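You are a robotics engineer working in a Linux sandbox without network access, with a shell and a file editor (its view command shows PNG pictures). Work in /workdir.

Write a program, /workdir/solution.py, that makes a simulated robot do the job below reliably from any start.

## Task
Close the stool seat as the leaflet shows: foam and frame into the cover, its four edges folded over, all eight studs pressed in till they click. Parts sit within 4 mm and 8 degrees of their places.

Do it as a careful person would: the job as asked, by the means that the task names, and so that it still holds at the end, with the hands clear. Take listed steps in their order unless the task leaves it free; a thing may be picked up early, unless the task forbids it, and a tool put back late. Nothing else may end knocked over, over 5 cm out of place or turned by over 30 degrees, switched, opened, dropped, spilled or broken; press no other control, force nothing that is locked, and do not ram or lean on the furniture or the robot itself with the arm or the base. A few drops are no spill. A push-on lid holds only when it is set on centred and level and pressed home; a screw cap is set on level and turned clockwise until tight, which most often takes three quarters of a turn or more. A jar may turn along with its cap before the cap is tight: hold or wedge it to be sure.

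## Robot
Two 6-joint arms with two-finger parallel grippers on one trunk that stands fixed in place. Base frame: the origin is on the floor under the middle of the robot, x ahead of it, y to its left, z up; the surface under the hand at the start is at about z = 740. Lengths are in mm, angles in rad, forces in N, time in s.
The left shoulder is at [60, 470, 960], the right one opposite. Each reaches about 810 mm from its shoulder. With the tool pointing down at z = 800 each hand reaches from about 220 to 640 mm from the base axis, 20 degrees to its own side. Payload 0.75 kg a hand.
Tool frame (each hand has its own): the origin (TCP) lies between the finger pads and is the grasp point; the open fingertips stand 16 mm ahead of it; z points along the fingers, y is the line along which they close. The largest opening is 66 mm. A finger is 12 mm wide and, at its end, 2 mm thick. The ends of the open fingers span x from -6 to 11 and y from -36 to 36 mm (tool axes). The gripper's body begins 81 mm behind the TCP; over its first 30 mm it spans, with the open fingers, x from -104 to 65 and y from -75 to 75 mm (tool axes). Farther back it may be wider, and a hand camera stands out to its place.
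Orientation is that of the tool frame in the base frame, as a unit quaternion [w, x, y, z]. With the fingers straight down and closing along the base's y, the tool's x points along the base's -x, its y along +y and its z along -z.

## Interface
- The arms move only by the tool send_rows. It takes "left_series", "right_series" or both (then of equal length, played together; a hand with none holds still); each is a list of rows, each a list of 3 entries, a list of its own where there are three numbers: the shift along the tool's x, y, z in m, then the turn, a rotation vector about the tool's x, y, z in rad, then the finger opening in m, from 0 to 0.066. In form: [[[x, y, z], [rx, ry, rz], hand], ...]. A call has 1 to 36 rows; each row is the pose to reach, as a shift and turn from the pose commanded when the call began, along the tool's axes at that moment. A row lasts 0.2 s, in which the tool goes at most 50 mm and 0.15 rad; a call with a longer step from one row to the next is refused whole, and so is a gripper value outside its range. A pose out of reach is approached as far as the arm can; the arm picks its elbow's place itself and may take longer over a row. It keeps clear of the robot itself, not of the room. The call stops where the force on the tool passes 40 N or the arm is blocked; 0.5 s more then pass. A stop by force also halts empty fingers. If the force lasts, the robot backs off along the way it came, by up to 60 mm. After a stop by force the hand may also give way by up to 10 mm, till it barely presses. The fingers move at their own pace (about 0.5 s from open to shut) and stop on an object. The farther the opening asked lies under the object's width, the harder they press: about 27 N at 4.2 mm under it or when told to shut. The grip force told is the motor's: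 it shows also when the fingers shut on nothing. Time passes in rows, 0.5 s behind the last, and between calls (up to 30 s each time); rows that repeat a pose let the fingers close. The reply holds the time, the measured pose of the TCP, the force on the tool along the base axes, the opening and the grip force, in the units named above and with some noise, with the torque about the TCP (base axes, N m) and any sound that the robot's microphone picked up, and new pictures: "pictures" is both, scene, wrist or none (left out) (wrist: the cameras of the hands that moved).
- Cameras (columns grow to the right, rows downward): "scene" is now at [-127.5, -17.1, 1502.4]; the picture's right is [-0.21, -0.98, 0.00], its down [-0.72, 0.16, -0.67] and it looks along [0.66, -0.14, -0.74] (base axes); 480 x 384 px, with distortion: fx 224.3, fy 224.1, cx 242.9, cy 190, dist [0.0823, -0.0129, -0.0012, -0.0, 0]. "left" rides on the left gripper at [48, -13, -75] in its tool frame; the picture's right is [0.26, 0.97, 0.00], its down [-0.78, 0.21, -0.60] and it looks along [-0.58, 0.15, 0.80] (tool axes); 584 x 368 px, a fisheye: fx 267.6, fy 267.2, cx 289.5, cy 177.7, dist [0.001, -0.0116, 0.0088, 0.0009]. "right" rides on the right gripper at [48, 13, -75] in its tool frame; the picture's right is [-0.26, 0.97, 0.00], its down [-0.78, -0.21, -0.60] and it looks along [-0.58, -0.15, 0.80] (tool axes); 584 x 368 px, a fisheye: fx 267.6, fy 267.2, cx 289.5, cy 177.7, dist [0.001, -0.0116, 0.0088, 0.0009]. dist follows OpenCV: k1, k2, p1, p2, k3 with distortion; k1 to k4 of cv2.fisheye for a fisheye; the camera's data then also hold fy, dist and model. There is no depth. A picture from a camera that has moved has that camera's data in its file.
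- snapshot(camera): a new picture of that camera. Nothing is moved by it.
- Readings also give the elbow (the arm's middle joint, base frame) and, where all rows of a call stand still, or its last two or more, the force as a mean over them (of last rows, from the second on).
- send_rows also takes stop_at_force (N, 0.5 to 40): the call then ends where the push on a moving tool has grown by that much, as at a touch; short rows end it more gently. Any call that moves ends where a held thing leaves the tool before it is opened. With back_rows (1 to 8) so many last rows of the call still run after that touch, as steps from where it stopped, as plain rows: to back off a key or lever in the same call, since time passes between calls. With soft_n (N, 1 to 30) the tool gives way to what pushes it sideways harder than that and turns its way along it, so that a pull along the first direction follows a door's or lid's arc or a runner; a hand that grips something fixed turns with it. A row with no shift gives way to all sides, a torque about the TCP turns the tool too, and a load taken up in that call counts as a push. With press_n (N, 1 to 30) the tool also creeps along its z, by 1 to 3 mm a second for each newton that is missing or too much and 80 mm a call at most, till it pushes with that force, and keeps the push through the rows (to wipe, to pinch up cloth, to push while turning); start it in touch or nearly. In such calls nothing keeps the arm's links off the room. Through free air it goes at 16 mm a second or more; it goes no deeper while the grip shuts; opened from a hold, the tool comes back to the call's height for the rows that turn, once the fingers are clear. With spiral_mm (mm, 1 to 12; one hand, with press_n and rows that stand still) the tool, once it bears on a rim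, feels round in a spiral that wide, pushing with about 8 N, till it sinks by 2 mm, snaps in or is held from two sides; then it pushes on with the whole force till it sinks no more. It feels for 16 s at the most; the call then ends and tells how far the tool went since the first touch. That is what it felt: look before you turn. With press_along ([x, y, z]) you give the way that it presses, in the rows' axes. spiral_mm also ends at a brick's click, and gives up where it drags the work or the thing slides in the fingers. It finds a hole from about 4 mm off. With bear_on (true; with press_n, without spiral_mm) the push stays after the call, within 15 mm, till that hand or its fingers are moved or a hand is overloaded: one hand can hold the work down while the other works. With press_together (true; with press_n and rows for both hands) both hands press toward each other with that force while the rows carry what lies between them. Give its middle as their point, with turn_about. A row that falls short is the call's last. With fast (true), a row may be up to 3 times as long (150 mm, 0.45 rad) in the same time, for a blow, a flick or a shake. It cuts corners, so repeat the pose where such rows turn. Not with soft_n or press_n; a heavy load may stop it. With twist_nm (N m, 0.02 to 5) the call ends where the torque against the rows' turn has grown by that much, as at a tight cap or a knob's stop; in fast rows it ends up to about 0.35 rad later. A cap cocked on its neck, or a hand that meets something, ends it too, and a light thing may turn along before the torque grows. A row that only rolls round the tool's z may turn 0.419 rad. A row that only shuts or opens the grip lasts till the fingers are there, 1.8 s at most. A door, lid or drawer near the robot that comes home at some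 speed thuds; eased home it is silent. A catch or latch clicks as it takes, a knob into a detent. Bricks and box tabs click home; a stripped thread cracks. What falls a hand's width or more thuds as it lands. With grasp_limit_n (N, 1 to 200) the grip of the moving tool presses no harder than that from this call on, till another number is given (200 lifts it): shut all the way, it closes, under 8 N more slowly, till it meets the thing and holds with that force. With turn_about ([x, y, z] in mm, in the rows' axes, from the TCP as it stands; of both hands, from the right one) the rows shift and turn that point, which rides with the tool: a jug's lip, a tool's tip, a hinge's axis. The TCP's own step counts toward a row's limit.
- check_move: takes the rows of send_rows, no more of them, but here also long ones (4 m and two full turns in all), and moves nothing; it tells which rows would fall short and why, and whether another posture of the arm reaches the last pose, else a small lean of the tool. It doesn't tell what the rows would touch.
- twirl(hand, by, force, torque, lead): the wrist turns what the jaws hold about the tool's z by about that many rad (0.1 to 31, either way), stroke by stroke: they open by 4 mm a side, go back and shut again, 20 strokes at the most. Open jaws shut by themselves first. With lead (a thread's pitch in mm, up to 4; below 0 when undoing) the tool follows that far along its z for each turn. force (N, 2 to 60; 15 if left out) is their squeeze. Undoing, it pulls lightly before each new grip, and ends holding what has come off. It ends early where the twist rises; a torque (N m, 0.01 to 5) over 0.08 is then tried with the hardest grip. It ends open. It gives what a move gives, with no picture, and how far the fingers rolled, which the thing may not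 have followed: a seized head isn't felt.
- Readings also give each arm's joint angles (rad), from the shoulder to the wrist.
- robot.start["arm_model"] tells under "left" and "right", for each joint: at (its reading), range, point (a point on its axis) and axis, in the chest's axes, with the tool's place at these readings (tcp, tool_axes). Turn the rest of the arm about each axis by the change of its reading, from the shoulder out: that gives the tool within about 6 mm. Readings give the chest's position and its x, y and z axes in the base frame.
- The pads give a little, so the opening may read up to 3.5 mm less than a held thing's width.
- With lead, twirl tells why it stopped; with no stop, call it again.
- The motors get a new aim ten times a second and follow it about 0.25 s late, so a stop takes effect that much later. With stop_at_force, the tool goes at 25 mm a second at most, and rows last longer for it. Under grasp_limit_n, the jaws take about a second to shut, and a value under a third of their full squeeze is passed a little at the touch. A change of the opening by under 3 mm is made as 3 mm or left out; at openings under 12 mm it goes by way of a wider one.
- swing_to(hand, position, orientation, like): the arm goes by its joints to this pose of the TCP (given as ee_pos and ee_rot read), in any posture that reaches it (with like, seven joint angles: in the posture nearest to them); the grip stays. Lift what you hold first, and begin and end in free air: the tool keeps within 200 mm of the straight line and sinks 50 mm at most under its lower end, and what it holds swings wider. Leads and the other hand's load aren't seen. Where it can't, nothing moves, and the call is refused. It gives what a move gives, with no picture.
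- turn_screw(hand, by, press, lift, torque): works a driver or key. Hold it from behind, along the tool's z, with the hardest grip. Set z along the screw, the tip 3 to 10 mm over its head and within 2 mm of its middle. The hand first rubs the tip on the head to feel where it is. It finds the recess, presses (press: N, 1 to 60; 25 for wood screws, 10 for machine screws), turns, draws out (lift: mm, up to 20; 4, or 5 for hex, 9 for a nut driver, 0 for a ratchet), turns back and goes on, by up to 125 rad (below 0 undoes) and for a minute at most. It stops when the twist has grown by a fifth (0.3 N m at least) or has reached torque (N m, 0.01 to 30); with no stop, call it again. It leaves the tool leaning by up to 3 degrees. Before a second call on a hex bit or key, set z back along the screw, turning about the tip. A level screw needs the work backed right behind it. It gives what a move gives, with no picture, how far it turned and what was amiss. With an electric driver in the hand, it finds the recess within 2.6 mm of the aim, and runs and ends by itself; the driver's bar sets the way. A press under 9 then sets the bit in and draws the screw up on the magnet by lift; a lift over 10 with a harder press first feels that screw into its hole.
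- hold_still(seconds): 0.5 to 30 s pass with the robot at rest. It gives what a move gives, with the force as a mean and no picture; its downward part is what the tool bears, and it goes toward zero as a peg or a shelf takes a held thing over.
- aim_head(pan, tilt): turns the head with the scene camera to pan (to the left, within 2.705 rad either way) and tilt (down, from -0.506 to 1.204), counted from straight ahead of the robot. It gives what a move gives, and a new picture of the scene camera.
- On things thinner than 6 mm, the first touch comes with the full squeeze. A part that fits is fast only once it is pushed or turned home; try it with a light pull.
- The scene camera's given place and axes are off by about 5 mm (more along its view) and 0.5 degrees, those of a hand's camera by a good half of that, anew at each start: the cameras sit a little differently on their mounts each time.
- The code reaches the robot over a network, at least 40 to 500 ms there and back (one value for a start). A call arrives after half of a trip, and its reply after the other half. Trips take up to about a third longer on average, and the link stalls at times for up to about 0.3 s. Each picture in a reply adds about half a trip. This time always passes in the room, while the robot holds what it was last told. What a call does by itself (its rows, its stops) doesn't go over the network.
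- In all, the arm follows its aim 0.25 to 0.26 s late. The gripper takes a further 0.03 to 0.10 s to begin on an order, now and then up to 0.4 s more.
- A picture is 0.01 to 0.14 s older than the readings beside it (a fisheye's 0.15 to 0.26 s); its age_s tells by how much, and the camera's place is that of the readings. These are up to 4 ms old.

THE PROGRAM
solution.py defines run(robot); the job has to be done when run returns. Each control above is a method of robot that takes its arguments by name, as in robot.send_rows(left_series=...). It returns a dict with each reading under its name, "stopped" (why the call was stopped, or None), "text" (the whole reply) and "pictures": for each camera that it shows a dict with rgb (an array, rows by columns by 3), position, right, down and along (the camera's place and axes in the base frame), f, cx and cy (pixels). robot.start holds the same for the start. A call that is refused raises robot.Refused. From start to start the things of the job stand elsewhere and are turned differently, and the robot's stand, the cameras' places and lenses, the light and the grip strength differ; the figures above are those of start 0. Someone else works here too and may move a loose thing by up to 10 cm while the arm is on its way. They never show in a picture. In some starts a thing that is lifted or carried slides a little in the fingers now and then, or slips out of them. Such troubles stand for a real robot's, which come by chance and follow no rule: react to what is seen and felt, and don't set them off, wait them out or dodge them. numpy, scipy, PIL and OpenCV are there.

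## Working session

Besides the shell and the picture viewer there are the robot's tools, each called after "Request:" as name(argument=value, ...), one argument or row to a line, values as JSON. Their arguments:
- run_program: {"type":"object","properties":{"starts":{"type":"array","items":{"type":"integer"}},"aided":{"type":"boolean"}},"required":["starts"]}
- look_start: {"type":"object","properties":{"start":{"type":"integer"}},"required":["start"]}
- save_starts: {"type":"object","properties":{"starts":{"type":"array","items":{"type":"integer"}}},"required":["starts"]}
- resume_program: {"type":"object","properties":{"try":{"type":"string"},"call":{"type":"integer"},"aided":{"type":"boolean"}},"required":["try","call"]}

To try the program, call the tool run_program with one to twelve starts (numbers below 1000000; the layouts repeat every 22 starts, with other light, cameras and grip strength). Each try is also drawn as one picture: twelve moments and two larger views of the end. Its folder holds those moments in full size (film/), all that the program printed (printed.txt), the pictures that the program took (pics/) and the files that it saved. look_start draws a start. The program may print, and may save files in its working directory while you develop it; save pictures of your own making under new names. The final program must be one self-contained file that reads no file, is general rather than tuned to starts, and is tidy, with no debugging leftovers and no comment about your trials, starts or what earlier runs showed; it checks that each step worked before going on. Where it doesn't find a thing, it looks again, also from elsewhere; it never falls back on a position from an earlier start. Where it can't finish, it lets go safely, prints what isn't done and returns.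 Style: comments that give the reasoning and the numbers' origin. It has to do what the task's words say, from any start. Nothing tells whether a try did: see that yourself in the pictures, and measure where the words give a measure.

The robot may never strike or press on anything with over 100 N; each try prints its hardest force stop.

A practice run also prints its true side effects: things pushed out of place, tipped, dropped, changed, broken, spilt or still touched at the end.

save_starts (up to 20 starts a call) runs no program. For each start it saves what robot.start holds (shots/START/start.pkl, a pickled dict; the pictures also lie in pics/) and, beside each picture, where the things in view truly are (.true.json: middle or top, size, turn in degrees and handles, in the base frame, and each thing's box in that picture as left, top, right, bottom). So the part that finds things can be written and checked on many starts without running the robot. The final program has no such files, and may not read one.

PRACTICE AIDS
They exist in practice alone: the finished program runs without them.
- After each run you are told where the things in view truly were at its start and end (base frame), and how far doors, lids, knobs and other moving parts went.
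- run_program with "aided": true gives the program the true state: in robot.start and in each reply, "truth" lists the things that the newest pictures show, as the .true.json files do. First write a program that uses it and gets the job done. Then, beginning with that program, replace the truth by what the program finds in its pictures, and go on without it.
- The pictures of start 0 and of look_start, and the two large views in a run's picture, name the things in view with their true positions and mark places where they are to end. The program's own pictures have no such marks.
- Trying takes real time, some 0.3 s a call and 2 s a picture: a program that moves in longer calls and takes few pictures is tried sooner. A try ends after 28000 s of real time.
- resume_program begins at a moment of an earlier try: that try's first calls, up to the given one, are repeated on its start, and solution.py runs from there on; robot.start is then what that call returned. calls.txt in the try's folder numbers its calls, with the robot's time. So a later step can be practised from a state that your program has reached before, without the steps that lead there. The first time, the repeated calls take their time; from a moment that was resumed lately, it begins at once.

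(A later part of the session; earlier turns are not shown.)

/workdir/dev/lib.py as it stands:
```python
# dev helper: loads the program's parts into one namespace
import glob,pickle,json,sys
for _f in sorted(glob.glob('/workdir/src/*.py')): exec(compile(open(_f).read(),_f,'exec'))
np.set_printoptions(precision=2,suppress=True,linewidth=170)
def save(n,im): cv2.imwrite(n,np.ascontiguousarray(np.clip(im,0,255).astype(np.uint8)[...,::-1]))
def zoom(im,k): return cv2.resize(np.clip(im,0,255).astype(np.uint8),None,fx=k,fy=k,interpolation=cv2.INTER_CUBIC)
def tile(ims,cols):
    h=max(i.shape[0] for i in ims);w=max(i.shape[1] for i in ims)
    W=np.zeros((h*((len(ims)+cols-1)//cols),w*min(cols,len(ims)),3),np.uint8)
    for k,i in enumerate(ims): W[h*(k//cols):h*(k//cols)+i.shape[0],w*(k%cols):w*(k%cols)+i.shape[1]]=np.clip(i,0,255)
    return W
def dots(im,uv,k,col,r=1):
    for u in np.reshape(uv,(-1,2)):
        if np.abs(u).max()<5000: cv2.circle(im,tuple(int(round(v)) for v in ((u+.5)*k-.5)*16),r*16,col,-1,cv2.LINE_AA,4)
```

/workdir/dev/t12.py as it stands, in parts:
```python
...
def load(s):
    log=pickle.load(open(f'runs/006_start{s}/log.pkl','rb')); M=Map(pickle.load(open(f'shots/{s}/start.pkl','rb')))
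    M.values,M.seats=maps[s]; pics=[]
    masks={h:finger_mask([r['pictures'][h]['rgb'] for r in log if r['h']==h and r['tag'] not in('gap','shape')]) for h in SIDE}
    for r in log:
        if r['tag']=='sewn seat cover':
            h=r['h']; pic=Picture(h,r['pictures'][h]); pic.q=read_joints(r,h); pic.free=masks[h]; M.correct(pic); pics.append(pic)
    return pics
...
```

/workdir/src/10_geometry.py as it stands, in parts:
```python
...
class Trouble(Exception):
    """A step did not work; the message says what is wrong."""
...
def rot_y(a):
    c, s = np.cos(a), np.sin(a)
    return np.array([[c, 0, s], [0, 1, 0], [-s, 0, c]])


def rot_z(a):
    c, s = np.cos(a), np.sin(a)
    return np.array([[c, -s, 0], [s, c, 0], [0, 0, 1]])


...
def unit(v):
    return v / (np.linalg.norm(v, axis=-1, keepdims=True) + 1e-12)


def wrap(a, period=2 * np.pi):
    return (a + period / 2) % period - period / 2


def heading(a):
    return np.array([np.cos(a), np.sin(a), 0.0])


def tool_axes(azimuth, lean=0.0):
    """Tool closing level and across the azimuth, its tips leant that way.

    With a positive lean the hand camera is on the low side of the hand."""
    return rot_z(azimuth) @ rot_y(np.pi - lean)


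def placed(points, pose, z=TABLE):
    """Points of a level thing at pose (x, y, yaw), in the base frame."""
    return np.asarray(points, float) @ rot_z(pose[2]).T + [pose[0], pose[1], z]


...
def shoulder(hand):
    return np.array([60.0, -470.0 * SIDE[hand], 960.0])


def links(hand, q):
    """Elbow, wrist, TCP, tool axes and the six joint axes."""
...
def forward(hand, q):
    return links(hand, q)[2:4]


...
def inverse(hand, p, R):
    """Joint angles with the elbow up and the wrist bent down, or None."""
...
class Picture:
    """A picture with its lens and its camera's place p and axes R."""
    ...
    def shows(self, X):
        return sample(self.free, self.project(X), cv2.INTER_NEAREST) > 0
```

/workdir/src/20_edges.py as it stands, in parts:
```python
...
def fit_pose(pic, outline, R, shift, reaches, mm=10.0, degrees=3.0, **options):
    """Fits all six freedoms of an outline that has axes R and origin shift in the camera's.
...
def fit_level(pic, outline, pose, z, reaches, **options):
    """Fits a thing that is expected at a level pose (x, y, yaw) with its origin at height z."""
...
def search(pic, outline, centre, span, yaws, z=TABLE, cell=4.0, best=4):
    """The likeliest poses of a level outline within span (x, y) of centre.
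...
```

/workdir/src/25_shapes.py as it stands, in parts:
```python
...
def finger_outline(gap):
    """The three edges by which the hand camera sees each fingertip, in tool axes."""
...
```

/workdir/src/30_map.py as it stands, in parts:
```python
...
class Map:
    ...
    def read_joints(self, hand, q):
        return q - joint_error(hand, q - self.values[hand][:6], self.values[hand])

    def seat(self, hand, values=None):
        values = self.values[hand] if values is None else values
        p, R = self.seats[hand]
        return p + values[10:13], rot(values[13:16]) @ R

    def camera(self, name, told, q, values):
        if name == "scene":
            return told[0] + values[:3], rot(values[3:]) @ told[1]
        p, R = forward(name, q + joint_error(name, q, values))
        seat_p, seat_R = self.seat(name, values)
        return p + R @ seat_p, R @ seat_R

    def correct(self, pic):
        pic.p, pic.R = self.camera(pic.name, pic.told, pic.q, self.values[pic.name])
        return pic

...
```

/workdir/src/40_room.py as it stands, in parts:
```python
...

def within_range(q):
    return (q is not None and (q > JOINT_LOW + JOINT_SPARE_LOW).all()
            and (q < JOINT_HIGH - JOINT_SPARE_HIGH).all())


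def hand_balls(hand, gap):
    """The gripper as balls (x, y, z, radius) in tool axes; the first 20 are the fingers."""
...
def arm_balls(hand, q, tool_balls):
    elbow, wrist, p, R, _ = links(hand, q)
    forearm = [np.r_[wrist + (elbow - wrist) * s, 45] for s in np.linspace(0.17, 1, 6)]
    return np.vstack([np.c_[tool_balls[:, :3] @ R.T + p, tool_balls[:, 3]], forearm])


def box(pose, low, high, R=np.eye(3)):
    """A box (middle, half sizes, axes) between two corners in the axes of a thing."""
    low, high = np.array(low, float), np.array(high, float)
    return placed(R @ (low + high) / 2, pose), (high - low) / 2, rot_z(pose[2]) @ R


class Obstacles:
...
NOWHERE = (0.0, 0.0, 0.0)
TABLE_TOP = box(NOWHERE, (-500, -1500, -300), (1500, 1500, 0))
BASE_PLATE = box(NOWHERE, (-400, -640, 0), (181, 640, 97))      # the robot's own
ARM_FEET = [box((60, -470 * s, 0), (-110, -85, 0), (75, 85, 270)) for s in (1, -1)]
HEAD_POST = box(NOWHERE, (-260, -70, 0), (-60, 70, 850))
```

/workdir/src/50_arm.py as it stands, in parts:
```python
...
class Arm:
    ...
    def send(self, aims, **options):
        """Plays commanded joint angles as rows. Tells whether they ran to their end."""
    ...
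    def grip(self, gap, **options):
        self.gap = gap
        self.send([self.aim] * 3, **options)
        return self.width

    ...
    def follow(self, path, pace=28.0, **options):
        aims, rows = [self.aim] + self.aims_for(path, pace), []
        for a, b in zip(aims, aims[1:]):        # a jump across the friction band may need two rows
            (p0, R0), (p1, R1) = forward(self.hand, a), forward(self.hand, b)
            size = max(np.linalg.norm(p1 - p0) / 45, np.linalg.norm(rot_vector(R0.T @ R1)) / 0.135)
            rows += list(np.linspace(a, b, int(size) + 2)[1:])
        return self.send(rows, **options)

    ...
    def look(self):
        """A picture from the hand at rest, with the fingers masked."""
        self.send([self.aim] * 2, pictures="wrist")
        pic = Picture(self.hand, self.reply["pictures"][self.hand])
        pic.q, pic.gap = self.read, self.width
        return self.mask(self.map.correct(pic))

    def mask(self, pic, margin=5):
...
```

```bash
cd /workdir && cat > src/60_cell.py <<'E'
# ---------------------------------------------------------------- the workplace

VIEW = unit(np.array([-0.33, 0.0, 0.94]))       # the middle of the view past the open fingers
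# Where the things can be: the table between the robot's base plate and the leaflet.
FIELDS = {"cover": ((410, 0), (170, 600), 180), "foam": ((410, 0), (170, 620), 180),
          "frame": ((410, 0), (170, 620), 180), "leaflet": ((690, 0), (190, 320), 50)}


class Cell:
    """The robot and what it knows of the things around it."""

    def __init__(self, robot):
        self.robot = robot
        self.map = Map(robot.start)
        self.arms = {hand: Arm(robot, hand, self.map) for hand in SIDE}
        self.keys, self.heights = {}, {}        # each thing's entry in the map, its origin's z
        self.outlines = dict(OUTLINES)
        self.folded, self.wall = set(), -612.0
        self.random = np.random.default_rng(0)

    # ------------------------------------------------------------ things

    def pose(self, name):
        return self.map.values[self.keys[name]]

    def place(self, name, pose, z=TABLE):
        """Enters a thing anew, as after it has moved; its old sightings still calibrate."""
        self.keys[name], self.heights[name] = (name, len(self.map.values)), z
        self.map.add(self.keys[name], pose, THING_SPREAD)

    def boxes(self, name):
        pose = self.pose(name)
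        if name == "leaflet":       # the board, and the stand behind it
            return [box(pose, (-3, -211, 0), (8, 211, 303), rot_y(30 * DEG)),
                    box(pose, (100, -211, 0), (200, 211, 170))]
        if name == "cover":
            shut = [box(pose, (-143, -128, 0), (143, 128, FRAME_TOP + 2 if self.folded else RIM))]
            return shut + [box(pose, (HINGE[k % 2], -(118, 133)[k % 2], RIM - 12),
                               (HINGE[k % 2] + 41, (118, 133)[k % 2], RIM + 23), rot_z(k * np.pi / 2))
                           for k in range(4) if k not in self.folded]
        x, y, z = {"foam": (135, 120, 40), "frame": (136, 121, 20), "block": (90, 20, 24)}[name[:5].strip()]
        return [box(pose, (-x, -y, self.heights[name] - TABLE), (x, y, self.heights[name] - TABLE + z))]

    def obstacles(self, hand, without=()):
        """All that this arm has to keep clear of, the other arm included."""
        other = self.arms["left" if hand == "right" else "right"]
        elbow, wrist, p, R, _ = links(other.hand, other.q)
        found = [BASE_PLATE, HEAD_POST, box(NOWHERE, (-500, -2000, 0), (2000, self.wall, 1500)),
                 (p + R @ [-20, 0, -105], np.array([85, 78, 122]), R)] + ARM_FEET
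        found += [(wrist + (elbow - wrist) * s, np.full(3, 50), np.eye(3)) for s in np.linspace(0, 1, 4)]
        found += [] if "table" in without else [TABLE_TOP]
        return Obstacles(found + [b for name in self.keys if name not in without for b in self.boxes(name)])

    # ------------------------------------------------------------ going places

    def travel(self, arm, goal, load=None, without=(), pace=32.0):
        """Goes to true joint angles by the shortest of some routes that keep clear.

        load: balls in tool axes for what the hand carries."""
        obstacles, balls = self.obstacles(arm.hand, without), hand_balls(arm.hand, arm.gap)
        balls = balls if load is None else np.vstack([balls, load])

        def clearance(q):
            return obstacles.clearance(arm_balls(arm.hand, q, balls))

        def clear(a, b):
            """20 mm are kept for lag and corner cutting, less only near a tight end."""
            for q in np.linspace(a, b, int(np.abs((b - a) * JOINT_REACH).sum() / 18) + 2)[::-1]:
                away = [np.abs((q - end) * JOINT_REACH).sum() for end in (start, goal)]
                if clearance(q) < min(20, *(c - 1 + 0.1 * d for c, d in zip(at_ends, away))):
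                    return False
            return True

        start = arm.q
        at_ends = clearance(start), clearance(goal)
        for route in self.routes(arm.hand, start, goal):
            if all(clear(a, b) for a, b in zip(route, route[1:])):
                path = [q for a, b in zip(route, route[1:]) for q in np.linspace(a, b, 9)[1:]]
                if not arm.follow(path, pace):
                    raise Trouble("the %s arm was stopped on its way: %s" % (arm.hand, arm.reply["stopped"]))
                return
        raise Trouble("no clear way for the %s arm" % arm.hand)

    def routes(self, hand, start, goal):
        """The direct way, ways with the ends lifted or drawn back, then ways round at random."""
        def off(q, up, back):
            p, R = forward(hand, q)
            return inverse(hand, p + up * UP - back * unit((p - shoulder(hand)) * [1, 1, 0]), R)

        yield [start, goal]
        shifts = [(0, 0), (50, 0), (60, 60), (130, 30), (130, 130), (220, 100)]
        pairs = sorted(itertools.product(shifts, shifts), key=lambda pair: np.sum(pair))[1:]
        lifted = [[start, off(start, *a), off(goal, *b), goal] for a, b in pairs]
        lifted = [route for route in lifted if all(q is not None for q in route)]
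        yield from lifted
        for _ in range(300 if lifted else 0):
            route = lifted[self.random.integers(len(lifted))]
            via = (route[1] + route[2]) / 2 + self.random.normal([0, -0.3, 0, 0, 0, 0], 0.35)
            if within_range(via):
                yield route[:2] + [via] + route[2:]

    def park(self, arm):
        """In front of its shoulder and high, an arm hides nothing from the head's camera."""
        self.travel(arm, inverse(arm.hand, [330, -440 * SIDE[arm.hand], 1010], tool_axes(0)))

    def view(self, hand, target, R, distance):
        """Joint angles at which the hand camera looks at a point, or None."""
        q = inverse(hand, target - R @ (self.map.seat(hand)[0] + distance * VIEW), R)
        return q if within_range(q) else None

    # ------------------------------------------------------------ seeing

    def overview(self):
        return self.map.correct(Picture("scene", self.robot.snapshot(camera="scene")["pictures"]["scene"]))

    def spot(self, pic, name, z=TABLE):
        """Searches the head camera's picture for a thing. Gives its best fit, if that is good."""
        centre, span, turn = FIELDS[name]
        outline = self.outlines[name]
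        fits = [fit_level(pic, outline, pose, z, (4, 3, 2, 2), mm=[6, 6, 0.3], degrees=[0.03, 0.03, 2])
                for pose in search(pic, outline, centre, span, np.arange(-turn / 2, turn / 2, 5) * DEG, z, 6.0, 6)]
        best = max(fits, key=lambda fit: fit.count)
        return best if best.count > 0.6 * len(best.seen) else None

    def sight(self, pic, name, span=16.0):
        """Fits a thing near its known place in a hand picture; None if it is not there."""
        pose, z, outline, best = self.pose(name), self.heights[name], self.outlines[name], None
        turn = min(span / 5, 30)
        for guess in search(pic, outline, pose, (span, span), pose[2] + np.arange(-turn, turn + 0.1, 3) * DEG, z, best=3):
            fit = fit_level(pic, outline, guess, z, (12, 8, 5, 3, 2, 2))
            if best is None or fit.count > best.count:
                best = fit
            if fit.share > 0.85:
                break
        return best if best.share > 0.55 and best.count > 0.3 * len(best.seen) else None

    def see_fingers(self, pic):
        """The fingertips in the picture tell how the camera sits on the hand."""
        p, R = self.map.seat(pic.name)
        fits = [fit_pose(pic, finger_outline(pic.gap), R.T, -R.T @ (p + shift), (14, 10, 6, 4, 2, 2),
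                         mm=3, degrees=0.3, free=np.ones_like(pic.free))
                for shift in np.vstack([np.zeros(3), 3.5 * np.eye(3), -3.5 * np.eye(3)])]
        best = max(fits, key=lambda fit: fit.count)
        if best.count > 0.9 * len(best.seen):
            self.map.note(pic, best)
            return True
        return False

    def survey(self):
        """Finds the parts from the head, then calibrates each arm by looking at them."""
        self.robot.aim_head(pan=0.0, tilt=0.85)
        for arm in self.arms.values():
            arm.grip(66)
            self.park(arm)
        pic = self.overview()
        for name in FIELDS:
            fit = self.spot(pic, name)
            if fit is None:
                raise Trouble("the %s is not to be seen" % name)
            self.place(name, fit.pose)
            self.map.note(pic, fit, self.keys[name])
        for arm in self.arms.values():
            self.calibrate(arm)
            self.park(arm)

    def calibrate(self, arm, count=8):
        """Looks at the parts from postures that differ as much as may be."""
        obstacles, balls = self.obstacles(arm.hand), hand_balls(arm.hand, 66)
        parts = ("cover", "foam", "frame")
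        near = sorted(parts, key=lambda n: np.linalg.norm(self.pose(n)[:2] - shoulder(arm.hand)[:2]))[:2]
        choices = []
        for _ in range(600):
            name = near[self.random.integers(2)]
            target = placed([0, 0, 40], self.pose(name))
            bearing = np.arctan2(*(target - shoulder(arm.hand))[1::-1])
            turn, lean, tip, distance = self.random.uniform([-100, -30, -25, 220], [100, 25, 25, 330])
            R = tool_axes(bearing + turn * DEG, lean * DEG) @ rot([tip * DEG, 0, 0])
            q = self.view(arm.hand, target, R, distance)
            # The arm may as yet be 40 mm from where it is read.
            if q is not None and obstacles.clearance(arm_balls(arm.hand, q, balls)) > 60:
                choices.append((q, name))
        picked = []
        for k in range(count):
            taken = np.array([arm.q] + [q for q, _ in picked])
            picked.append(max((c for c in choices if c[1] == near[k % 2]) , default=choices[0],
                              key=lambda c: np.linalg.norm((taken - c[0]) * [2, 2, 1.5, 1, 1.3, 0.7], axis=1).min()))
        fingers = 0
        for k in range(count):
            q, name = picked.pop(int(np.argmin([np.abs(q - arm.q).max() for q, _ in picked])))
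            self.travel(arm, q)
            pic = arm.look()
            if fingers < 2:
                fingers += self.see_fingers(pic)
            for other in sorted(parts, key=lambda n: n != name):
                if arm.mask(pic, 5 if fingers else 20).shows(
                        placed(self.outlines[other].points, self.pose(other))).mean() > 0.45:
                    fit = self.sight(pic, other, 60 if k < 3 else 24)
                    if fit:
                        self.map.note(pic, fit, self.keys[other])


E
python - <<'E'
s=open('/workdir/src/40_room.py').read()
s=s.replace('''

def within_range''','''JOINT_REACH = np.array([600, 600, 450, 200, 200, 100])      # mm that the hand moves for a rad


def within_range''')
open('/workdir/src/40_room.py','w').write(s)
E
cat > dev/runner.py <<'E'
# dev wrapper: logs all calls, keeps checkpoints; experiments live in /workdir/dev/exp.py
import sys,os,time,traceback,types; sys.path.insert(0,'/workdir/dev')
import lib
from lib import *
class Rec:
    def __init__(s,robot): s.r=robot; s.start=robot.start; s.Refused=robot.Refused; s.log=[]; s.n=0; s.tag=''; s.truth={}; s.cell=None; s.note(robot.start)
    def note(s,r):
        for t in (r.get('truth') or []):
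            if isinstance(t,dict) and 'name' in t: s.truth[t['name']]=t
    def __getattr__(s,name):
        f=getattr(s.r,name)
        def call(**k):
            r=f(**k); s.n+=1; s.note(r); s.log.append(dict(n=s.n,call=name,args=k,reply=r,tag=s.tag,aims={h:a.aim.copy() for h,a in s.cell.arms.items()} if s.cell else None)); return r
        return call
def checkpoint(cell,name):
    r=cell.robot; cell.robot=None
    for a in cell.arms.values(): a.robot=None
    pickle.dump((cell,r.n),open(f'ck_{name}.pkl','wb')); cell.robot=r
    for a in cell.arms.values(): a.robot=r
    print('checkpoint',name,'call',r.n)
def restore(path,robot):
    cell,n=pickle.load(open(path,'rb')); cell.robot=robot
    if robot is not None: robot.n=n; robot.cell=cell
    for a in cell.arms.values(): a.robot=robot
    return cell
def run(robot):
    r=Rec(robot); ns=dict(vars(lib)); ns.update(checkpoint=checkpoint,restore=restore); t=time.time()
    try:
        exec(compile(open('/workdir/dev/exp.py').read(),'exp.py','exec'),ns); ns['experiment'](r)
    except Exception: traceback.print_exc(file=sys.stdout)
    pickle.dump(r.log,open('log.pkl','wb')); print('calls',r.n,'real %.0f s'%(time.time()-t))
E
cat > solution.py <<'E'
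import sys; sys.path.insert(0,'/workdir/dev')
from runner import run
E
cat > dev/exp.py <<'E'
def experiment(robot):
    c=Cell(robot); robot.cell=c
    c.survey()
    for n in c.keys: print(n,c.pose(n)/[1,1,DEG])
    for h in SIDE:
        v=c.map.values[h]; print(h,v[:10]/DEG,v[10:13],v[13:]/DEG)
    print(c.map.values['scene'])
    for s in c.map.sightings: print(s.keys,round(s.trust,2),end='; ')
    checkpoint(c,'survey')
E
```

```text
(no output)
```

Request:
run_program(
  starts=[3,0],
  aided=true,
)

```text
start 3: the program ran to its end; ended at 106 s after 41 calls; force stops 0; side effects: none; picture: runs/009_start3/film.png
truly, at the start (base frame, mm): sewn seat cover middle [394.0, -57.0, 764.0], turned -101.0 degrees; cored foam cushion middle [360.0, 262.0, 760.0], turned -4.0 degrees; webbed stool frame middle [344.0, -415.0, 750.0], turned -2.0 degrees; seat stud middle [689.0, 220.0, 754.0], turned -39.0 degrees; seat stud middle [613.0, 215.0, 754.0], turned -160.0 degrees; seat stud middle [614.0, 292.0, 754.0], turned -133.0 degrees; seat stud middle [554.0, 158.0, 754.0], turned -42.0 degrees; seat stud middle [692.0, -342.0, 754.0], turned 0.0 degrees; seat stud middle [621.0, -356.0, 754.0], turned -108.0 degrees; seat stud middle [606.0, -290.0, 754.0], turned -31.0 degrees; right cover edge middle [365.0, -215.0, 790.0], turned to 132.0 degrees (shut 0.0, open 140.0); notched rail middle [418.0, 785.0, 764.0], turned -90.0 degrees; front cover edge middle [251.0, -30.0, 790.0], turned to 132.0 degrees (shut 0.0, open 140.0); back cover edge middle [537.0, -84.0, 790.0], turned to 132.0 degrees (shut 0.0, open 140.0); long cleat middle [353.0, 872.0, 746.0], turned -90.0 degrees; stud block middle [546.0, -360.0, 752.0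], turned -90.0 degrees
truly, at the end (base frame, mm): sewn seat cover middle [394.0, -57.0, 764.0], turned -101.0 degrees; cored foam cushion middle [360.0, 262.0, 760.0], turned -4.0 degrees; webbed stool frame middle [344.0, -415.0, 750.0], turned -2.0 degrees; seat stud middle [689.0, 220.0, 754.0], turned -39.0 degrees; seat stud middle [613.0, 215.0, 754.0], turned -160.0 degrees; seat stud middle [614.0, 292.0, 754.0], turned -133.0 degrees; seat stud middle [554.0, 158.0, 754.0], turned -42.0 degrees; seat stud middle [692.0, -342.0, 754.0], turned 0.0 degrees; seat stud middle [621.0, -356.0, 754.0], turned -108.0 degrees; seat stud middle [606.0, -290.0, 754.0], turned -31.0 degrees; right cover edge middle [365.0, -215.0, 790.0], turned to 132.0 degrees (shut 0.0, open 140.0); stud block middle [546.0, -360.0, 752.0], turned -90.0 degrees; stud block middle [546.0, 300.0, 752.0], turned -90.0 degrees; left cover edge middle [424.0, 101.0, 790.0], turned to 132.0 degrees (shut 0.0, open 140.0); notched rail middle [418.0, 785.0, 764.0], turned -90.0 degrees
truly, parts that move: right cover edge turns from 0 (shut) to 140 (open) degrees: 132 at the start, 132 to 132 on the way, 132 at the end; front cover edge turns from 0 (shut) to 140 (open) degrees: 132 at the start, 132 to 132 on the way, 132 at the end; back cover edge turns from 0 (shut) to 140 (open) degrees: 132 at the start, 132 to 132 on the way, 132 at the end; left cover edge turns from 0 (shut) to 140 (open) degrees: 132 at the start, 132 to 132 on the way, 132 at the end
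cover [396.18 -56.99  79.35]
foam [363.62 262.27  -4.2 ]
frame [ 347.45 -415.52   -2.33]
leaflet [642.81 -23.05  -4.22]
right [ 0.68  0.3  -0.58 -2.29 -0.12  3.84  0.31  0.09 -2.27  0.37] [-3.89 -0.51  3.24] [ 0.63 -0.32  0.04]
left [ 1.38  0.05 -0.28 -2.81 -1.12 -0.37 -0.18 -0.01  1.32 -0.48] [ 0.02  0.46 -2.43] [-0.22  0.14  0.13]
[ 1.29 -3.54  0.12 -0.   -0.    0.  ]
('scene', ('cover', 3)) 0.86; ('scene', ('foam', 4)) 0.95; ('scene', ('frame', 5)) 0.91; ('scene', ('leaflet', 6)) 0.9; ('right', ('cover', 3)) 0.86; ('right', ('foam', 4)) 0.9; ('right', ('frame', 5)) 0.94; ('right', ('frame', 5)) 0.93; ('right', ('frame', 5)) 0.94; ('right',) 0.97; ('right', ('frame', 5)) 0.89; ('right',) 0.97; ('right', ('foam', 4)) 0.9; ('right', ('foam', 4)) 0.9; ('right', ('frame', 5)) 0.68; ('right', ('foam', 4)) 0.78; ('left',) 0.97; ('left', ('frame', 5)) 0.89; ('left', ('cover', 3)) 0.53; ('left', ('frame', 5)) 0.61; ('left',) 0.97; ('left', ('cover', 3)) 0.9; ('left', ('foam', 4)) 0.78; ('left', ('cover', 3)) 0.62; ('left', ('cover', 3)) 0.78; ('left', ('frame', 5)) 0.89; ('left', ('foam', 4)) 0.65; ('left', ('cover', 3)) 0.74; ('left', ('foam', 4)) 0.72; ('left', ('foam', 4)) 0.61; checkpoint survey call 41
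calls 41 real 98 s

start 0: the program ran to its end; ended at 99 s after 40 calls; force stops 0; side effects: none; picture: runs/009_start0/film.png
truly, at the start (base frame, mm): sewn seat cover middle [382.0, -153.0, 764.0], turned -88.0 degrees; cored foam cushion middle [388.0, 230.0, 760.0], turned 6.0 degrees; webbed stool frame middle [395.0, -487.0, 750.0], turned -13.0 degrees; seat stud middle [641.0, 48.0, 754.0], turned -8.0 degrees; seat stud middle [533.0, 244.0, 754.0], turned 105.0 degrees; seat stud middle [635.0, 194.0, 754.0], turned 98.0 degrees; seat stud middle [711.0, 295.0, 754.0], turned 6.0 degrees; seat stud middle [688.0, -388.0, 754.0], turned 44.0 degrees; seat stud middle [622.0, -252.0, 754.0], turned 161.0 degrees; seat stud middle [735.0, -474.0, 754.0], turned -68.0 degrees; seat stud middle [643.0, -310.0, 754.0], turned 178.0 degrees; notched rail middle [468.0, 685.0, 764.0], turned -90.0 degrees; right cover edge middle [389.0, -313.0, 790.0], turned to 132.0 degrees (shut 0.0, open 140.0); long cleat middle [403.0, 772.0, 746.0], turned -90.0 degrees; back cover edge middle [527.0, -147.0, 790.0], turned to 132.0 degrees (shut 0.0, open 140.0); front cover edge middle [236.0, -159.0, 790.0], turned to 132.0 degrees (shut 0.0, open 140.0)
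truly, at the end (base frame, mm): sewn seat cover middle [382.0, -153.0, 764.0], turned -88.0 degrees; cored foam cushion middle [388.0, 230.0, 760.0], turned 6.0 degrees; webbed stool frame middle [395.0, -487.0, 750.0], turned -13.0 degrees; seat stud middle [641.0, 48.0, 754.0], turned -8.0 degrees; seat stud middle [635.0, 194.0, 754.0], turned 98.0 degrees; seat stud middle [711.0, 295.0, 754.0], turned 6.0 degrees; seat stud middle [688.0, -388.0, 754.0], turned 44.0 degrees; seat stud middle [622.0, -252.0, 754.0], turned 161.0 degrees; seat stud middle [735.0, -474.0, 754.0], turned -68.0 degrees; seat stud middle [643.0, -310.0, 754.0], turned 178.0 degrees; right cover edge middle [389.0, -313.0, 790.0], turned to 132.0 degrees (shut 0.0, open 140.0); front cover edge middle [236.0, -159.0, 790.0], turned to 132.0 degrees (shut 0.0, open 140.0); notched rail middle [468.0, 685.0, 764.0], turned -90.0 degrees; stud block middle [596.0, -460.0, 752.0], turned -90.0 degrees; back cover edge middle [527.0, -147.0, 790.0], turned to 132.0 degrees (shut 0.0, open 140.0); long cleat middle [403.0, 772.0, 746.0], turned -90.0 degrees
truly, parts that move: right cover edge turns from 0 (shut) to 140 (open) degrees: 132 at the start, 132 to 132 on the way, 132 at the end; back cover edge turns from 0 (shut) to 140 (open) degrees: 132 at the start, 132 to 132 on the way, 132 at the end; front cover edge turns from 0 (shut) to 140 (open) degrees: 132 at the start, 132 to 132 on the way, 132 at the end; left cover edge turns from 0 (shut) to 140 (open) degrees: 132 at the start, 132 to 132 on the way, 132 at the end
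cover [ 380.92 -149.18  -87.24]
foam [385.51 233.46   6.5 ]
frame [ 396.87 -483.38  -12.42]
leaflet [ 703.35 -104.42    5.46]
right [-0.21  0.05  0.13  1.93 -0.26  1.71 -0.37 -0.85 -0.19  0.74] [ 2.49  1.14 -3.25] [ 0.1   0.17 -0.28]
left [ 0.02 -0.32 -0.43 -1.37  1.31 -0.41  1.15  1.34 -0.83  0.77] [2.8  0.9  1.15] [ 0.04 -0.09 -0.16]
[ 1.44 -1.87 -4.03  0.01 -0.    0.01]
('scene', ('cover', 3)) 0.86; ('scene', ('foam', 4)) 0.89; ('scene', ('frame', 5)) 0.89; ('scene', ('leaflet', 6)) 0.74; ('right',) 1.0; ('right', ('cover', 3)) 0.92; ('right', ('foam', 4)) 0.97; ('right',) 0.98; ('right', ('frame', 5)) 0.83; ('right', ('cover', 3)) 0.56; ('right', ('cover', 3)) 0.95; ('right', ('foam', 4)) 0.88; ('right', ('frame', 5)) 0.82; ('right', ('cover', 3)) 0.95; ('right', ('frame', 5)) 0.99; ('right', ('frame', 5)) 0.83; ('right', ('frame', 5)) 0.95; ('right', ('cover', 3)) 0.48; ('left',) 0.92; ('left', ('frame', 5)) 0.91; ('left',) 0.95; ('left', ('cover', 3)) 0.67; ('left', ('frame', 5)) 0.92; ('left', ('foam', 4)) 0.7; ('left', ('foam', 4)) 0.84; ('left', ('cover', 3)) 0.59; ('left', ('cover', 3)) 0.7; ('left', ('foam', 4)) 0.87; ('left', ('cover', 3)) 0.67; ('left', ('frame', 5)) 0.86; ('left', ('foam', 4)) 0.9; checkpoint survey call 40
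calls 40 real 94 s
```

```bash
cd /workdir && cat >> src/25_shapes.py <<'E'
TIP = np.array([3.0, 0.0, 16.0])        # midway between the fingertips' ends, in tool axes


E
cat > dev/exp.py <<'E'
def show(a,t=''):
    p,R=a.pose; print(t,'tip',p+R@TIP,'F',a.force,'gap',a.width,a.reply['stopped'],a.reply.get('sound',''))
def truth(robot,*names):
    for n,t in robot.truth.items():
        if any(k in n for k in names): print('   truth',n,t['centre'],t.get('yaw'),t.get('tilt'),t.get('now',''))
def experiment(robot):
    c=restore('/workdir/runs/009_start0/ck_survey.pkl',robot)
    a=c.arms['right']; pose=c.pose('cover').copy(); R=tool_axes(0,0)
    p=placed([0,0,3],pose)-R@TIP
    c.travel(a,inverse('right',p+60*UP,R)); show(a,'over')
    a.go(p+10*UP,R,within=1); show(a,'near')
    for z in (5,1,-3,-7,-11,-15):
        a.go(p+z*UP,R); show(a,z)
    aim0=a.aim.copy(); p0,R0=forward('right',aim0)
    for k in range(1,4):
        a.send([inverse('right',p0+np.array([17,87,0])/3*(k-1+s),R0) for s in np.linspace(0,1,7)[1:]]); show(a,'drag')
    a.go(a.pose[0]+120*UP); robot.snapshot(camera='scene'); truth(robot,'seat cover')
E
```

```text
(no output)
```

Request:
resume_program(
  try="009_start0",
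  call=40,
  aided=true,
)

```text
start 0: the program ran to its end; ended at 121 s after 18 calls; force stops 2, the hardest at 47 N; side effects: none; picture: runs/010_start0/film.png
truly, at the start (base frame, mm): sewn seat cover middle [382.0, -153.0, 764.0], turned -88.0 degrees; cored foam cushion middle [388.0, 230.0, 760.0], turned 6.0 degrees; webbed stool frame middle [395.0, -487.0, 750.0], turned -13.0 degrees; seat stud middle [641.0, 48.0, 754.0], turned -8.0 degrees; seat stud middle [533.0, 244.0, 754.0], turned 105.0 degrees; seat stud middle [635.0, 194.0, 754.0], turned 98.0 degrees; seat stud middle [711.0, 295.0, 754.0], turned 6.0 degrees; seat stud middle [688.0, -388.0, 754.0], turned 44.0 degrees; seat stud middle [622.0, -252.0, 754.0], turned 161.0 degrees; seat stud middle [735.0, -474.0, 754.0], turned -68.0 degrees; seat stud middle [643.0, -310.0, 754.0], turned 178.0 degrees; notched rail middle [468.0, 685.0, 764.0], turned -90.0 degrees; right cover edge middle [389.0, -313.0, 790.0], turned to 132.0 degrees (shut 0.0, open 140.0); long cleat middle [403.0, 772.0, 746.0], turned -90.0 degrees; back cover edge middle [527.0, -147.0, 790.0], turned to 132.0 degrees (shut 0.0, open 140.0); front cover edge middle [236.0, -159.0, 790.0], turned to 132.0 degrees (shut 0.0, open 140.0)
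truly, at the end (base frame, mm): sewn seat cover middle [408.0, -82.0, 764.0], turned -87.0 degrees; cored foam cushion middle [388.0, 230.0, 760.0], turned 6.0 degrees; webbed stool frame middle [395.0, -487.0, 750.0], turned -13.0 degrees; seat stud middle [641.0, 48.0, 754.0], turned -8.0 degrees; seat stud middle [711.0, 295.0, 754.0], turned 6.0 degrees; seat stud middle [735.0, -474.0, 754.0], turned -68.0 degrees; seat stud middle [643.0, -310.0, 754.0], turned 178.0 degrees; front cover edge middle [262.0, -90.0, 790.0], turned to 132.1 degrees (shut 0.0, open 140.0); left cover edge middle [399.0, 78.0, 790.0], turned to 132.3 degrees (shut 0.0, open 140.0); back cover edge middle [553.0, -74.0, 790.0], turned to 132.1 degrees (shut 0.0, open 140.0); right cover edge middle [417.0, -242.0, 790.0], turned to 132.2 degrees (shut 0.0, open 140.0); stud block middle [596.0, 200.0, 752.0], turned -90.0 degrees; notched rail middle [468.0, 685.0, 764.0], turned -90.0 degrees; leaflet middle [792.0, -98.0, 873.0], turned -85.0 degrees; long cleat middle [403.0, 772.0, 746.0], turned -90.0 degrees
truly, parts that move: right cover edge turns from 0 (shut) to 140 (open) degrees: 132 at the start, 132 to 132.2 on the way, 132.2 at the end; back cover edge turns from 0 (shut) to 140 (open) degrees: 132 at the start, 132 to 132.1 on the way, 132.1 at the end; front cover edge turns from 0 (shut) to 140 (open) degrees: 132 at the start, 132 to 132.1 on the way, 132.1 at the end; left cover edge turns from 0 (shut) to 140 (open) degrees: 132 at the start, 132 to 132.3 on the way, 132.3 at the end
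over tip [ 383.86 -146.39  811.08] F [-8.8 -7.7  2.7] gap 65.9 None 
near tip [ 382.11 -149.94  754.9 ] F [-8.6 -9.5  2.8] gap 65.9 None 
5 tip [ 381.88 -147.76  749.9 ] F [-2.1 -3.5  2.6] gap 65.9 None 
1 tip [ 382.46 -146.44  745.49] F [3.  2.4 4.3] gap 65.9 None 
-3 tip [ 382.33 -146.68  745.2 ] F [ 0.2  5.8 10.8] gap 65.8 None 
-7 tip [ 382.93 -146.73  745.08] F [ 0.9  7.6 25.3] gap 65.9 None 
-11 tip [ 383.04 -146.51  745.29] F [ 0.1 -0.5  5.3] gap 65.9 stopped in row 1 (right hand): the force on the tool passed its limit at 47 N (the readings are from after the stop); the commanded pose is now the measured one 
-15 tip [ 383.54 -146.33  745.13] F [-6.6 -4.5 29.6] gap 65.9 None 
drag tip [ 383.54 -146.12  744.94] F [4.5 5.7 7.1] gap 65.9 stopped in row 3 (right hand): the force on the tool passed its limit at 40 N (the readings are from after the stop); the commanded pose is now the measured one 
drag tip [ 403.82 -101.12  745.41] F [-15.2 -26.3  23.9] gap 66.1 None 
drag tip [410.79 -71.43 745.84] F [-12.9 -24.3  19.6] gap 65.9 None 
   truth sewn seat cover [408.0, -82.0, 764.0] -87.0 0 
calls 58 real 21 s
```

```bash
cd /workdir && cat > dev/helpers.py <<'E'
def show(a,t=''):
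    p,R=a.pose; snd=[l for l in a.reply['text'].split('\n') if 'sound' in l or 'hear' in l or 'click' in l]
    print(t,'tip',p+R@TIP,'F',a.force,'gap',a.width,a.reply[a.hand+'_grasp_force'],a.reply['stopped'] or '',snd or '')
def truth(robot,*names):
    for n,t in robot.truth.items():
        if any(k in n for k in names): print('   truth',n,t['centre'],t.get('yaw'),t.get('tilt'),t.get('now',''))
E
sed -i "s#exec(compile(open('/workdir/dev/exp.py').read(),'exp.py','exec'),ns)#exec(open('/workdir/dev/helpers.py').read(),ns); exec(compile(open('/workdir/dev/exp.py').read(),'exp.py','exec'),ns)#" dev/runner.py
cat > dev/exp.py <<'E'
def experiment(robot):
    c=restore('/workdir/runs/009_start3/ck_survey.pkl',robot)
    a=c.arms['left']; f=c.pose('foam').copy(); cv=c.pose('cover').copy()
    R=tool_axes(f[2]-np.pi/2,28*DEG); p=placed([0,0,21],f)+8*heading(f[2]-np.pi/2)-R@TIP
    a.grip(48); c.travel(a,inverse('left',p-60*R[:,2],R)); show(a,'over'); a.look()
    a.go(p-30*R[:,2],R,within=1); show(a,'near'); a.go(p,R,within=1.5); show(a,'in'); print(p+R@TIP)
    a.grip(0); show(a,'grip'); a.look()
    held=a.pose
    a.go(p+25*UP,R,pace=8); show(a,'lift'); a.go(p+100*UP,R); show(a,'lift'); a.look(); robot.snapshot(camera='scene'); truth(robot,'foam')
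    yaw=f[2]+np.pi/2+wrap(cv[2]-f[2]-np.pi/2,np.pi); T=rot_z(yaw-f[2])
    R2=T@held[1]; p2=np.r_[cv[:2],TABLE+4]+T@(held[0]-np.r_[f[:2],TABLE])
    a.go(p2+95*UP,R2,within=1,pace=20); show(a,'above'); a.look(); robot.snapshot(camera='scene'); truth(robot,'foam','seat cover')
    for z in (70,52,40,25,10,0):
        a.go(p2+z*UP,R2,pace=6,within=1 if z>45 else None); show(a,z); print('   want',p2+z*UP+R2@TIP)
    a.grip(48); a.go(a.pose[0]-60*R2[:,2]); a.grip(66); a.go(a.pose[0]+100*UP-[50,-50,0]); a.look(); c.park(a); robot.snapshot(camera='scene'); truth(robot,'foam','cover')
    checkpoint(c,'foam')
E
```

```text
(no output)
```

Request:
resume_program(
  try="009_start3",
  call=41,
  aided=true,
)

```text
start 3: the program ran to its end; ended at 167 s after 44 calls; force stops 0; side effects: none; picture: runs/011_start3/film.png
truly, at the start (base frame, mm): sewn seat cover middle [394.0, -57.0, 764.0], turned -101.0 degrees; cored foam cushion middle [360.0, 262.0, 760.0], turned -4.0 degrees; webbed stool frame middle [344.0, -415.0, 750.0], turned -2.0 degrees; seat stud middle [689.0, 220.0, 754.0], turned -39.0 degrees; seat stud middle [613.0, 215.0, 754.0], turned -160.0 degrees; seat stud middle [614.0, 292.0, 754.0], turned -133.0 degrees; seat stud middle [554.0, 158.0, 754.0], turned -42.0 degrees; seat stud middle [692.0, -342.0, 754.0], turned 0.0 degrees; seat stud middle [621.0, -356.0, 754.0], turned -108.0 degrees; seat stud middle [606.0, -290.0, 754.0], turned -31.0 degrees; right cover edge middle [365.0, -215.0, 790.0], turned to 132.0 degrees (shut 0.0, open 140.0); notched rail middle [418.0, 785.0, 764.0], turned -90.0 degrees; front cover edge middle [251.0, -30.0, 790.0], turned to 132.0 degrees (shut 0.0, open 140.0);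 back cover edge middle [537.0, -84.0, 790.0], turned to 132.0 degrees (shut 0.0, open 140.0); long cleat middle [353.0, 872.0, 746.0], turned -90.0 degrees; stud block middle [546.0, -360.0, 752.0], turned -90.0 degrees
truly, at the end (base frame, mm): sewn seat cover middle [395.0, -58.0, 764.0], turned -101.0 degrees; cored foam cushion middle [396.0, -56.0, 764.0], turned 79.0 degrees; webbed stool frame middle [344.0, -415.0, 750.0], turned -2.0 degrees; seat stud middle [689.0, 220.0, 754.0], turned -39.0 degrees; seat stud middle [613.0, 215.0, 754.0], turned -160.0 degrees; seat stud middle [614.0, 292.0, 754.0], turned -133.0 degrees; seat stud middle [554.0, 158.0, 754.0], turned -42.0 degrees; seat stud middle [692.0, -342.0, 754.0], turned 0.0 degrees; seat stud middle [621.0, -356.0, 754.0], turned -108.0 degrees; seat stud middle [606.0, -290.0, 754.0], turned -31.0 degrees; right cover edge middle [366.0, -216.0, 790.0], turned to 132.1 degrees (shut 0.0, open 140.0); stud block middle [546.0, -360.0, 752.0], turned -90.0 degrees; stud block middle [546.0, 300.0, 752.0], turned -90.0 degrees; left cover edge middle [425.0, 100.0, 790.0], turned to 132.1 degrees (shut 0.0, open 140.0); notched rail middle [418.0, 785.0, 764.0], turned -90.0 degrees
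truly, parts that move: right cover edge turns from 0 (shut) to 140 (open) degrees: 132 at the start, 132 to 132.1 on the way, 132.1 at the end; front cover edge turns from 0 (shut) to 140 (open) degrees: 132 at the start, 132 to 132.1 on the way, 132.1 at the end; back cover edge turns from 0 (shut) to 140 (open) degrees: 132 at the start, 132 to 132.1 on the way, 132.1 at the end; left cover edge turns from 0 (shut) to 140 (open) degrees: 132 at the start, 132 to 132.1 on the way, 132.1 at the end
over tip [369.19 284.   817.57] F [1.6 0.9 4. ] gap 47.9 0.1  
near tip [364.58 268.08 787.27] F [-8.4  2.7  2.5] gap 47.9 0.1  
in tip [363.36 254.94 761.37] F [-5.4  3.   5. ] gap 47.9 0.0  
[363.03 254.29 761.  ]
grip tip [363.93 254.18 761.56] F [-8.   4.5  6.7] gap 26.4 24.5  
lift tip [362.99 256.98 782.45] F [-2.3  0.2 -7.5] gap 15.5 24.8  
lift tip [363.89 257.37 859.73] F [-1.4 -0.9 -8.2] gap 14.8 25.7  
   truth cored foam cushion [361.0, 265.0, 859.0] -4.0 1 
above tip [401.8  -57.96 861.12] F [ 10.9 -23.2  -2. ] gap 14.8 24.7  
   truth sewn seat cover [394.0, -57.0, 764.0] -101.0 0 
   truth cored foam cushion [393.0, -56.0, 861.0] 79.0 0 
70 tip [402.59 -58.23 834.67] F [ 11.5 -21.6  -3.5] gap 14.8 24.9  
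   want [404.24 -57.48 835.57]
52 tip [403.89 -55.7  817.04] F [-9.  18.6  0. ] gap 14.8 24.3  
   want [404.24 -57.48 817.57]
40 tip [405.52 -59.94 805.81] F [-8.7 18.1  0.8] gap 14.8 25.0  
   want [404.24 -57.48 805.57]
25 tip [406.42 -61.85 797.92] F [-0.1 -0.4  5.8] gap 15.0 25.0  
   want [404.24 -57.48 790.57]
10 tip [405.62 -53.73 770.32] F [ 2.3 -5.3  2.4] gap 14.8 25.2  
   want [404.24 -57.48 775.57]
0 tip [406.69 -54.72 765.18] F [-5.1 11.1  5.3] gap 15.0 25.3  
   want [404.24 -57.48 765.57]
   truth sewn seat cover [395.0, -58.0, 764.0] -101.0 0 
   truth cored foam cushion [396.0, -56.0, 764.0] 79.0 0 
   truth right cover edge [366.0, -216.0, 790.0] None None 132.1
   truth left cover edge [425.0, 100.0, 790.0] None None 132.1
   truth front cover edge [252.0, -31.0, 790.0] None None 132.1
   truth back cover edge [539.0, -85.0, 790.0] None None 132.1
checkpoint foam call 85
calls 85 real 62 s
```

```bash
cd /workdir && cat > dev/jl.py <<'E'
import sys; sys.path.insert(0,'/workdir/dev')
from lib import *
log=pickle.load(open(sys.argv[1]+'/log.pkl','rb')); h=sys.argv[2]; prev=None
for i,l in enumerate(log[:-1]):
    if l['call']=='send_rows' and h+'_series' in l['args']:
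        q=read_joints(l['reply'],h); aim=log[i+1]['aims'][h]
        if prev is not None: print(l['n'],'%2d'%len(l['args'][h+'_series']),'daim',(aim-l['aims'][h])/DEG,'dq',(q-prev)/DEG,'lag',(q-aim)/DEG)
        prev=q
print(q/DEG)
E
python dev/jl.py runs/011_start3 left
```

```text
43 20 daim [  10.11   31.23   10.32   43.02  -37.58 -117.59] dq [   9.3    30.09    8.96   42.12  -37.03 -117.34] lag [-0.22 -0.38 -0.69 -1.64  0.11  1.15]
44  2 daim [0. 0. 0. 0. 0. 0.] dq [ 0.02  0.08 -0.01  0.01  0.01 -0.06] lag [-0.2  -0.3  -0.7  -1.63  0.13  1.1 ]
45  5 daim [ 2.36  5.21  0.33  5.86 -4.29 -4.14] dq [ 2.17  5.02  0.77  6.31 -4.67 -4.81] lag [-0.39 -0.49 -0.26 -1.18 -0.26  0.42]
46  1 daim [ 0.19  0.19 -1.29 -1.05  0.56  1.48] dq [ 0.13  0.21 -0.4  -0.63  0.1   1.09] lag [-0.45 -0.47  0.63 -0.77 -0.72  0.03]
47  1 daim [ 0.06 -0.02 -0.04  0.18  0.46 -0.78] dq [ 0.18  0.05 -0.21 -0.16  0.41 -0.11] lag [-0.34 -0.4   0.46 -1.11 -0.76  0.7 ]
48  2 daim [ 2.24  4.89 -0.56  5.6  -4.26 -4.38] dq [ 2.29  4.74 -0.53  5.15 -3.82 -4.3 ] lag [-0.29 -0.55  0.48 -1.57 -0.32  0.79]
49  3 daim [0. 0. 0. 0. 0. 0.] dq [ 0.1  -0.01 -0.02  0.22 -0.17  0.11] lag [-0.19 -0.56  0.46 -1.35 -0.49  0.9 ]
50  2 daim [0. 0. 0. 0. 0. 0.] dq [ 0.01 -0.   -0.03 -0.11 -0.01  0.  ] lag [-0.17 -0.56  0.43 -1.45 -0.5   0.9 ]
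51  6 daim [-0.59 -5.77 -0.24 -4.91  3.12  6.34] dq [-0.31 -3.66 -0.06 -4.87  2.81  6.3 ] lag [ 0.1   1.55  0.6  -1.42 -0.81  0.86]
52  8 daim [  0.5  -11.96  -2.8  -11.63  10.14  14.63] dq [  0.31 -11.87  -2.63 -11.34  10.    13.98] lag [-0.09  1.64  0.77 -1.13 -0.96  0.21]
53  2 daim [0. 0. 0. 0. 0. 0.] dq [ 0.02 -0.07 -0.1  -0.04  0.01  0.11] lag [-0.07  1.57  0.67 -1.16 -0.94  0.33]
55 26 daim [ 43.37  44.47 -74.06 -62.19  18.21 159.3 ] dq [ 43.31  43.15 -72.95 -61.94  18.61 159.11] lag [-0.13  0.25  1.78 -0.91 -0.55  0.14]
56  1 daim [-0.5  -2.99 -1.18  1.21  0.25 -0.8 ] dq [-0.22  0.07 -2.21  1.18  1.02 -0.69] lag [ 0.15  3.31  0.75 -0.94  0.22  0.25]
57  1 daim [ 0.5  -0.11  1.88  0.03 -0.77  0.8 ] dq [ 0.26 -0.29  1.28 -0.01 -0.81  0.69] lag [-0.09  3.13  0.15 -0.98  0.18  0.14]
58  1 daim [-0.5   3.1  -0.7   0.04  0.04 -0.8 ] dq [-0.2   0.49  0.21  0.13 -0.12 -0.69] lag [ 0.21  0.52  1.06 -0.89  0.03  0.25]
59  1 daim [ 0.04 -2.99 -0.46 -0.69  0.48  0.8 ] dq [-0.03  0.05 -1.01 -0.4   0.68  0.57] lag [ 0.14  3.56  0.52 -0.61  0.22  0.03]
60  1 daim [ 0.46 -0.37  1.31  0.31 -0.52 -0.8 ] dq [ 0.42 -0.58  0.92 -0.13 -0.52  0.  ] lag [ 0.1   3.35  0.12 -1.05  0.23  0.83]
61  2 daim [0. 0. 0. 0. 0. 0.] dq [ 0.   -0.08  0.16  0.01 -0.09  0.  ] lag [ 0.1   3.27  0.28 -1.04  0.15  0.83]
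63  7 daim [-0.5   4.72  2.05 -0.88 -3.27  2.01] dq [-0.58  1.94  2.15 -0.58 -3.43  1.2 ] lag [ 0.02  0.49  0.38 -0.74 -0.01  0.02]
64  2 daim [ 0.5  -2.89 -0.85  0.3   0.6   0.01] dq [ 0.45 -0.21 -0.13 -0.1   0.55  0.4 ] lag [-0.03  3.17  1.1  -1.14 -0.07  0.42]
65  1 daim [-0.5   0.01 -0.5   0.4  -0.6  -0.4 ] dq [-0.34 -0.01 -0.34  0.38 -0.36 -0.11] lag [ 0.13  3.15  1.26 -1.16  0.17  0.7 ]
66  1 daim [ 0.5   0.02 -0.16  0.02  0.6  -0.28] dq [ 0.25 -0.05 -0.15  0.03  0.1  -0.57] lag [-0.12  3.08  1.27 -1.15 -0.33  0.41]
67  1 daim [-0.5   2.95 -0.01 -0.01  0.03  1.09] dq [-0.31  0.31 -0.22 -0.01  0.17  0.92] lag [ 0.08  0.44  1.06 -1.14 -0.19  0.23]
68  1 daim [ 0.5  -2.99  1.06 -0.   -0.63 -0.79] dq [ 0.34 -0.16  0.21 -0.01 -0.11 -0.23] lag [-0.08  3.27  0.21 -1.15  0.33  0.8 ]
69  5 daim [-0.5   4.19  1.51 -1.14 -2.14  1.54] dq [-0.43  1.54  1.7  -0.93 -2.11  1.09] lag [-0.01  0.63  0.4  -0.94  0.36  0.34]
70  2 daim [ 0.5  -2.9  -0.85  0.39 -0.03 -0.35] dq [ 0.33  0.04 -0.95  0.41  0.06 -0.69] lag [-0.18  3.57  0.31 -0.93  0.45  0.01]
71  1 daim [-0.5  -0.38  0.85 -0.02 -0.09  0.74] dq [-0.17 -0.71  0.95 -0.17 -0.59  1.09] lag [ 0.15  3.24  0.41 -1.08 -0.04  0.35]
72  1 daim [ 0.5   3.31 -0.85  0.15  0.75 -0.75] dq [ 0.33  0.42  0.02 -0.02  0.36 -0.06] lag [-0.03  0.35  1.27 -1.25 -0.44  1.04]
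73  1 daim [-0.5  -2.93 -0.67  0.17  0.14 -0.69] dq [-0.34 -0.5  -0.03  0.19 -0.04 -1.03] lag [ 0.13  2.78  1.92 -1.23 -0.62  0.7 ]
74  1 daim [ 0.5   2.99 -0.64 -0.02  0.18  1.14] dq [ 0.02  0.1  -0.01  0.12 -0.    0.63] lag [-0.34 -0.11  2.55 -1.09 -0.8   0.2 ]
75  2 daim [ 0.09  1.26 -0.12 -1.11 -1.74  1.04] dq [ 0.09  1.71 -0.98 -0.5  -1.09  0.86] lag [-0.35  0.34  1.7  -0.49 -0.15  0.01]
76  5 daim [ 0.01  0.85  2.14 -1.08 -2.05  0.9 ] dq [ 0.32  0.76  0.49 -1.69 -1.49  1.83] lag [-0.03  0.25  0.04 -1.1   0.41  0.95]
77  6 daim [-0.6   1.49  1.32  0.73 -1.56 -0.47] dq [-0.63  1.55  1.89  0.7  -2.21 -0.92] lag [-0.06  0.31  0.61 -1.13 -0.25  0.5 ]
78  2 daim [ 0.5   0.94 -0.83 -0.89 -0.81  1.81] dq [ 0.06  0.85 -0.54 -0.54 -0.27  0.92] lag [-0.5   0.22  0.9  -0.78  0.29 -0.39]
79  3 daim [0. 0. 0. 0. 0. 0.] dq [ 0.27  0.4  -0.3  -0.37  0.    0.46] lag [-0.23  0.62  0.6  -1.15  0.29  0.07]
80  7 daim [  2.37 -11.39   7.79  -0.72   3.37   1.69] dq [ 2.36 -8.78  6.77 -0.4   3.16  2.01] lag [-0.23  3.23 -0.41 -0.84  0.08  0.38]
81  3 daim [0. 0. 0. 0. 0. 0.] dq [ 0.03 -0.43  0.76 -0.11 -0.19 -0.06] lag [-0.2   2.8   0.35 -0.95 -0.11  0.32]
82 11 daim [  3.11 -20.7   18.41  -0.37   4.17   2.06] dq [  3.25 -20.68  17.99  -0.48   4.3    2.29] lag [-0.06  2.82 -0.08 -1.06  0.02  0.55]
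83  2 daim [0. 0. 0. 0. 0. 0.] dq [ 0.01 -0.06  0.04  0.01  0.12  0.  ] lag [-0.05  2.76 -0.04 -1.05  0.14  0.55]
84 17 daim [-63.73 -43.41  38.69  28.27  17.22 -64.35] dq [-62.9  -45.55  38.71  28.47  16.57 -64.11] lag [ 0.78  0.63 -0.01 -0.84 -0.51  0.79]
[  5.49 -16.41 116.72   2.28  80.29   7.1 ]
```

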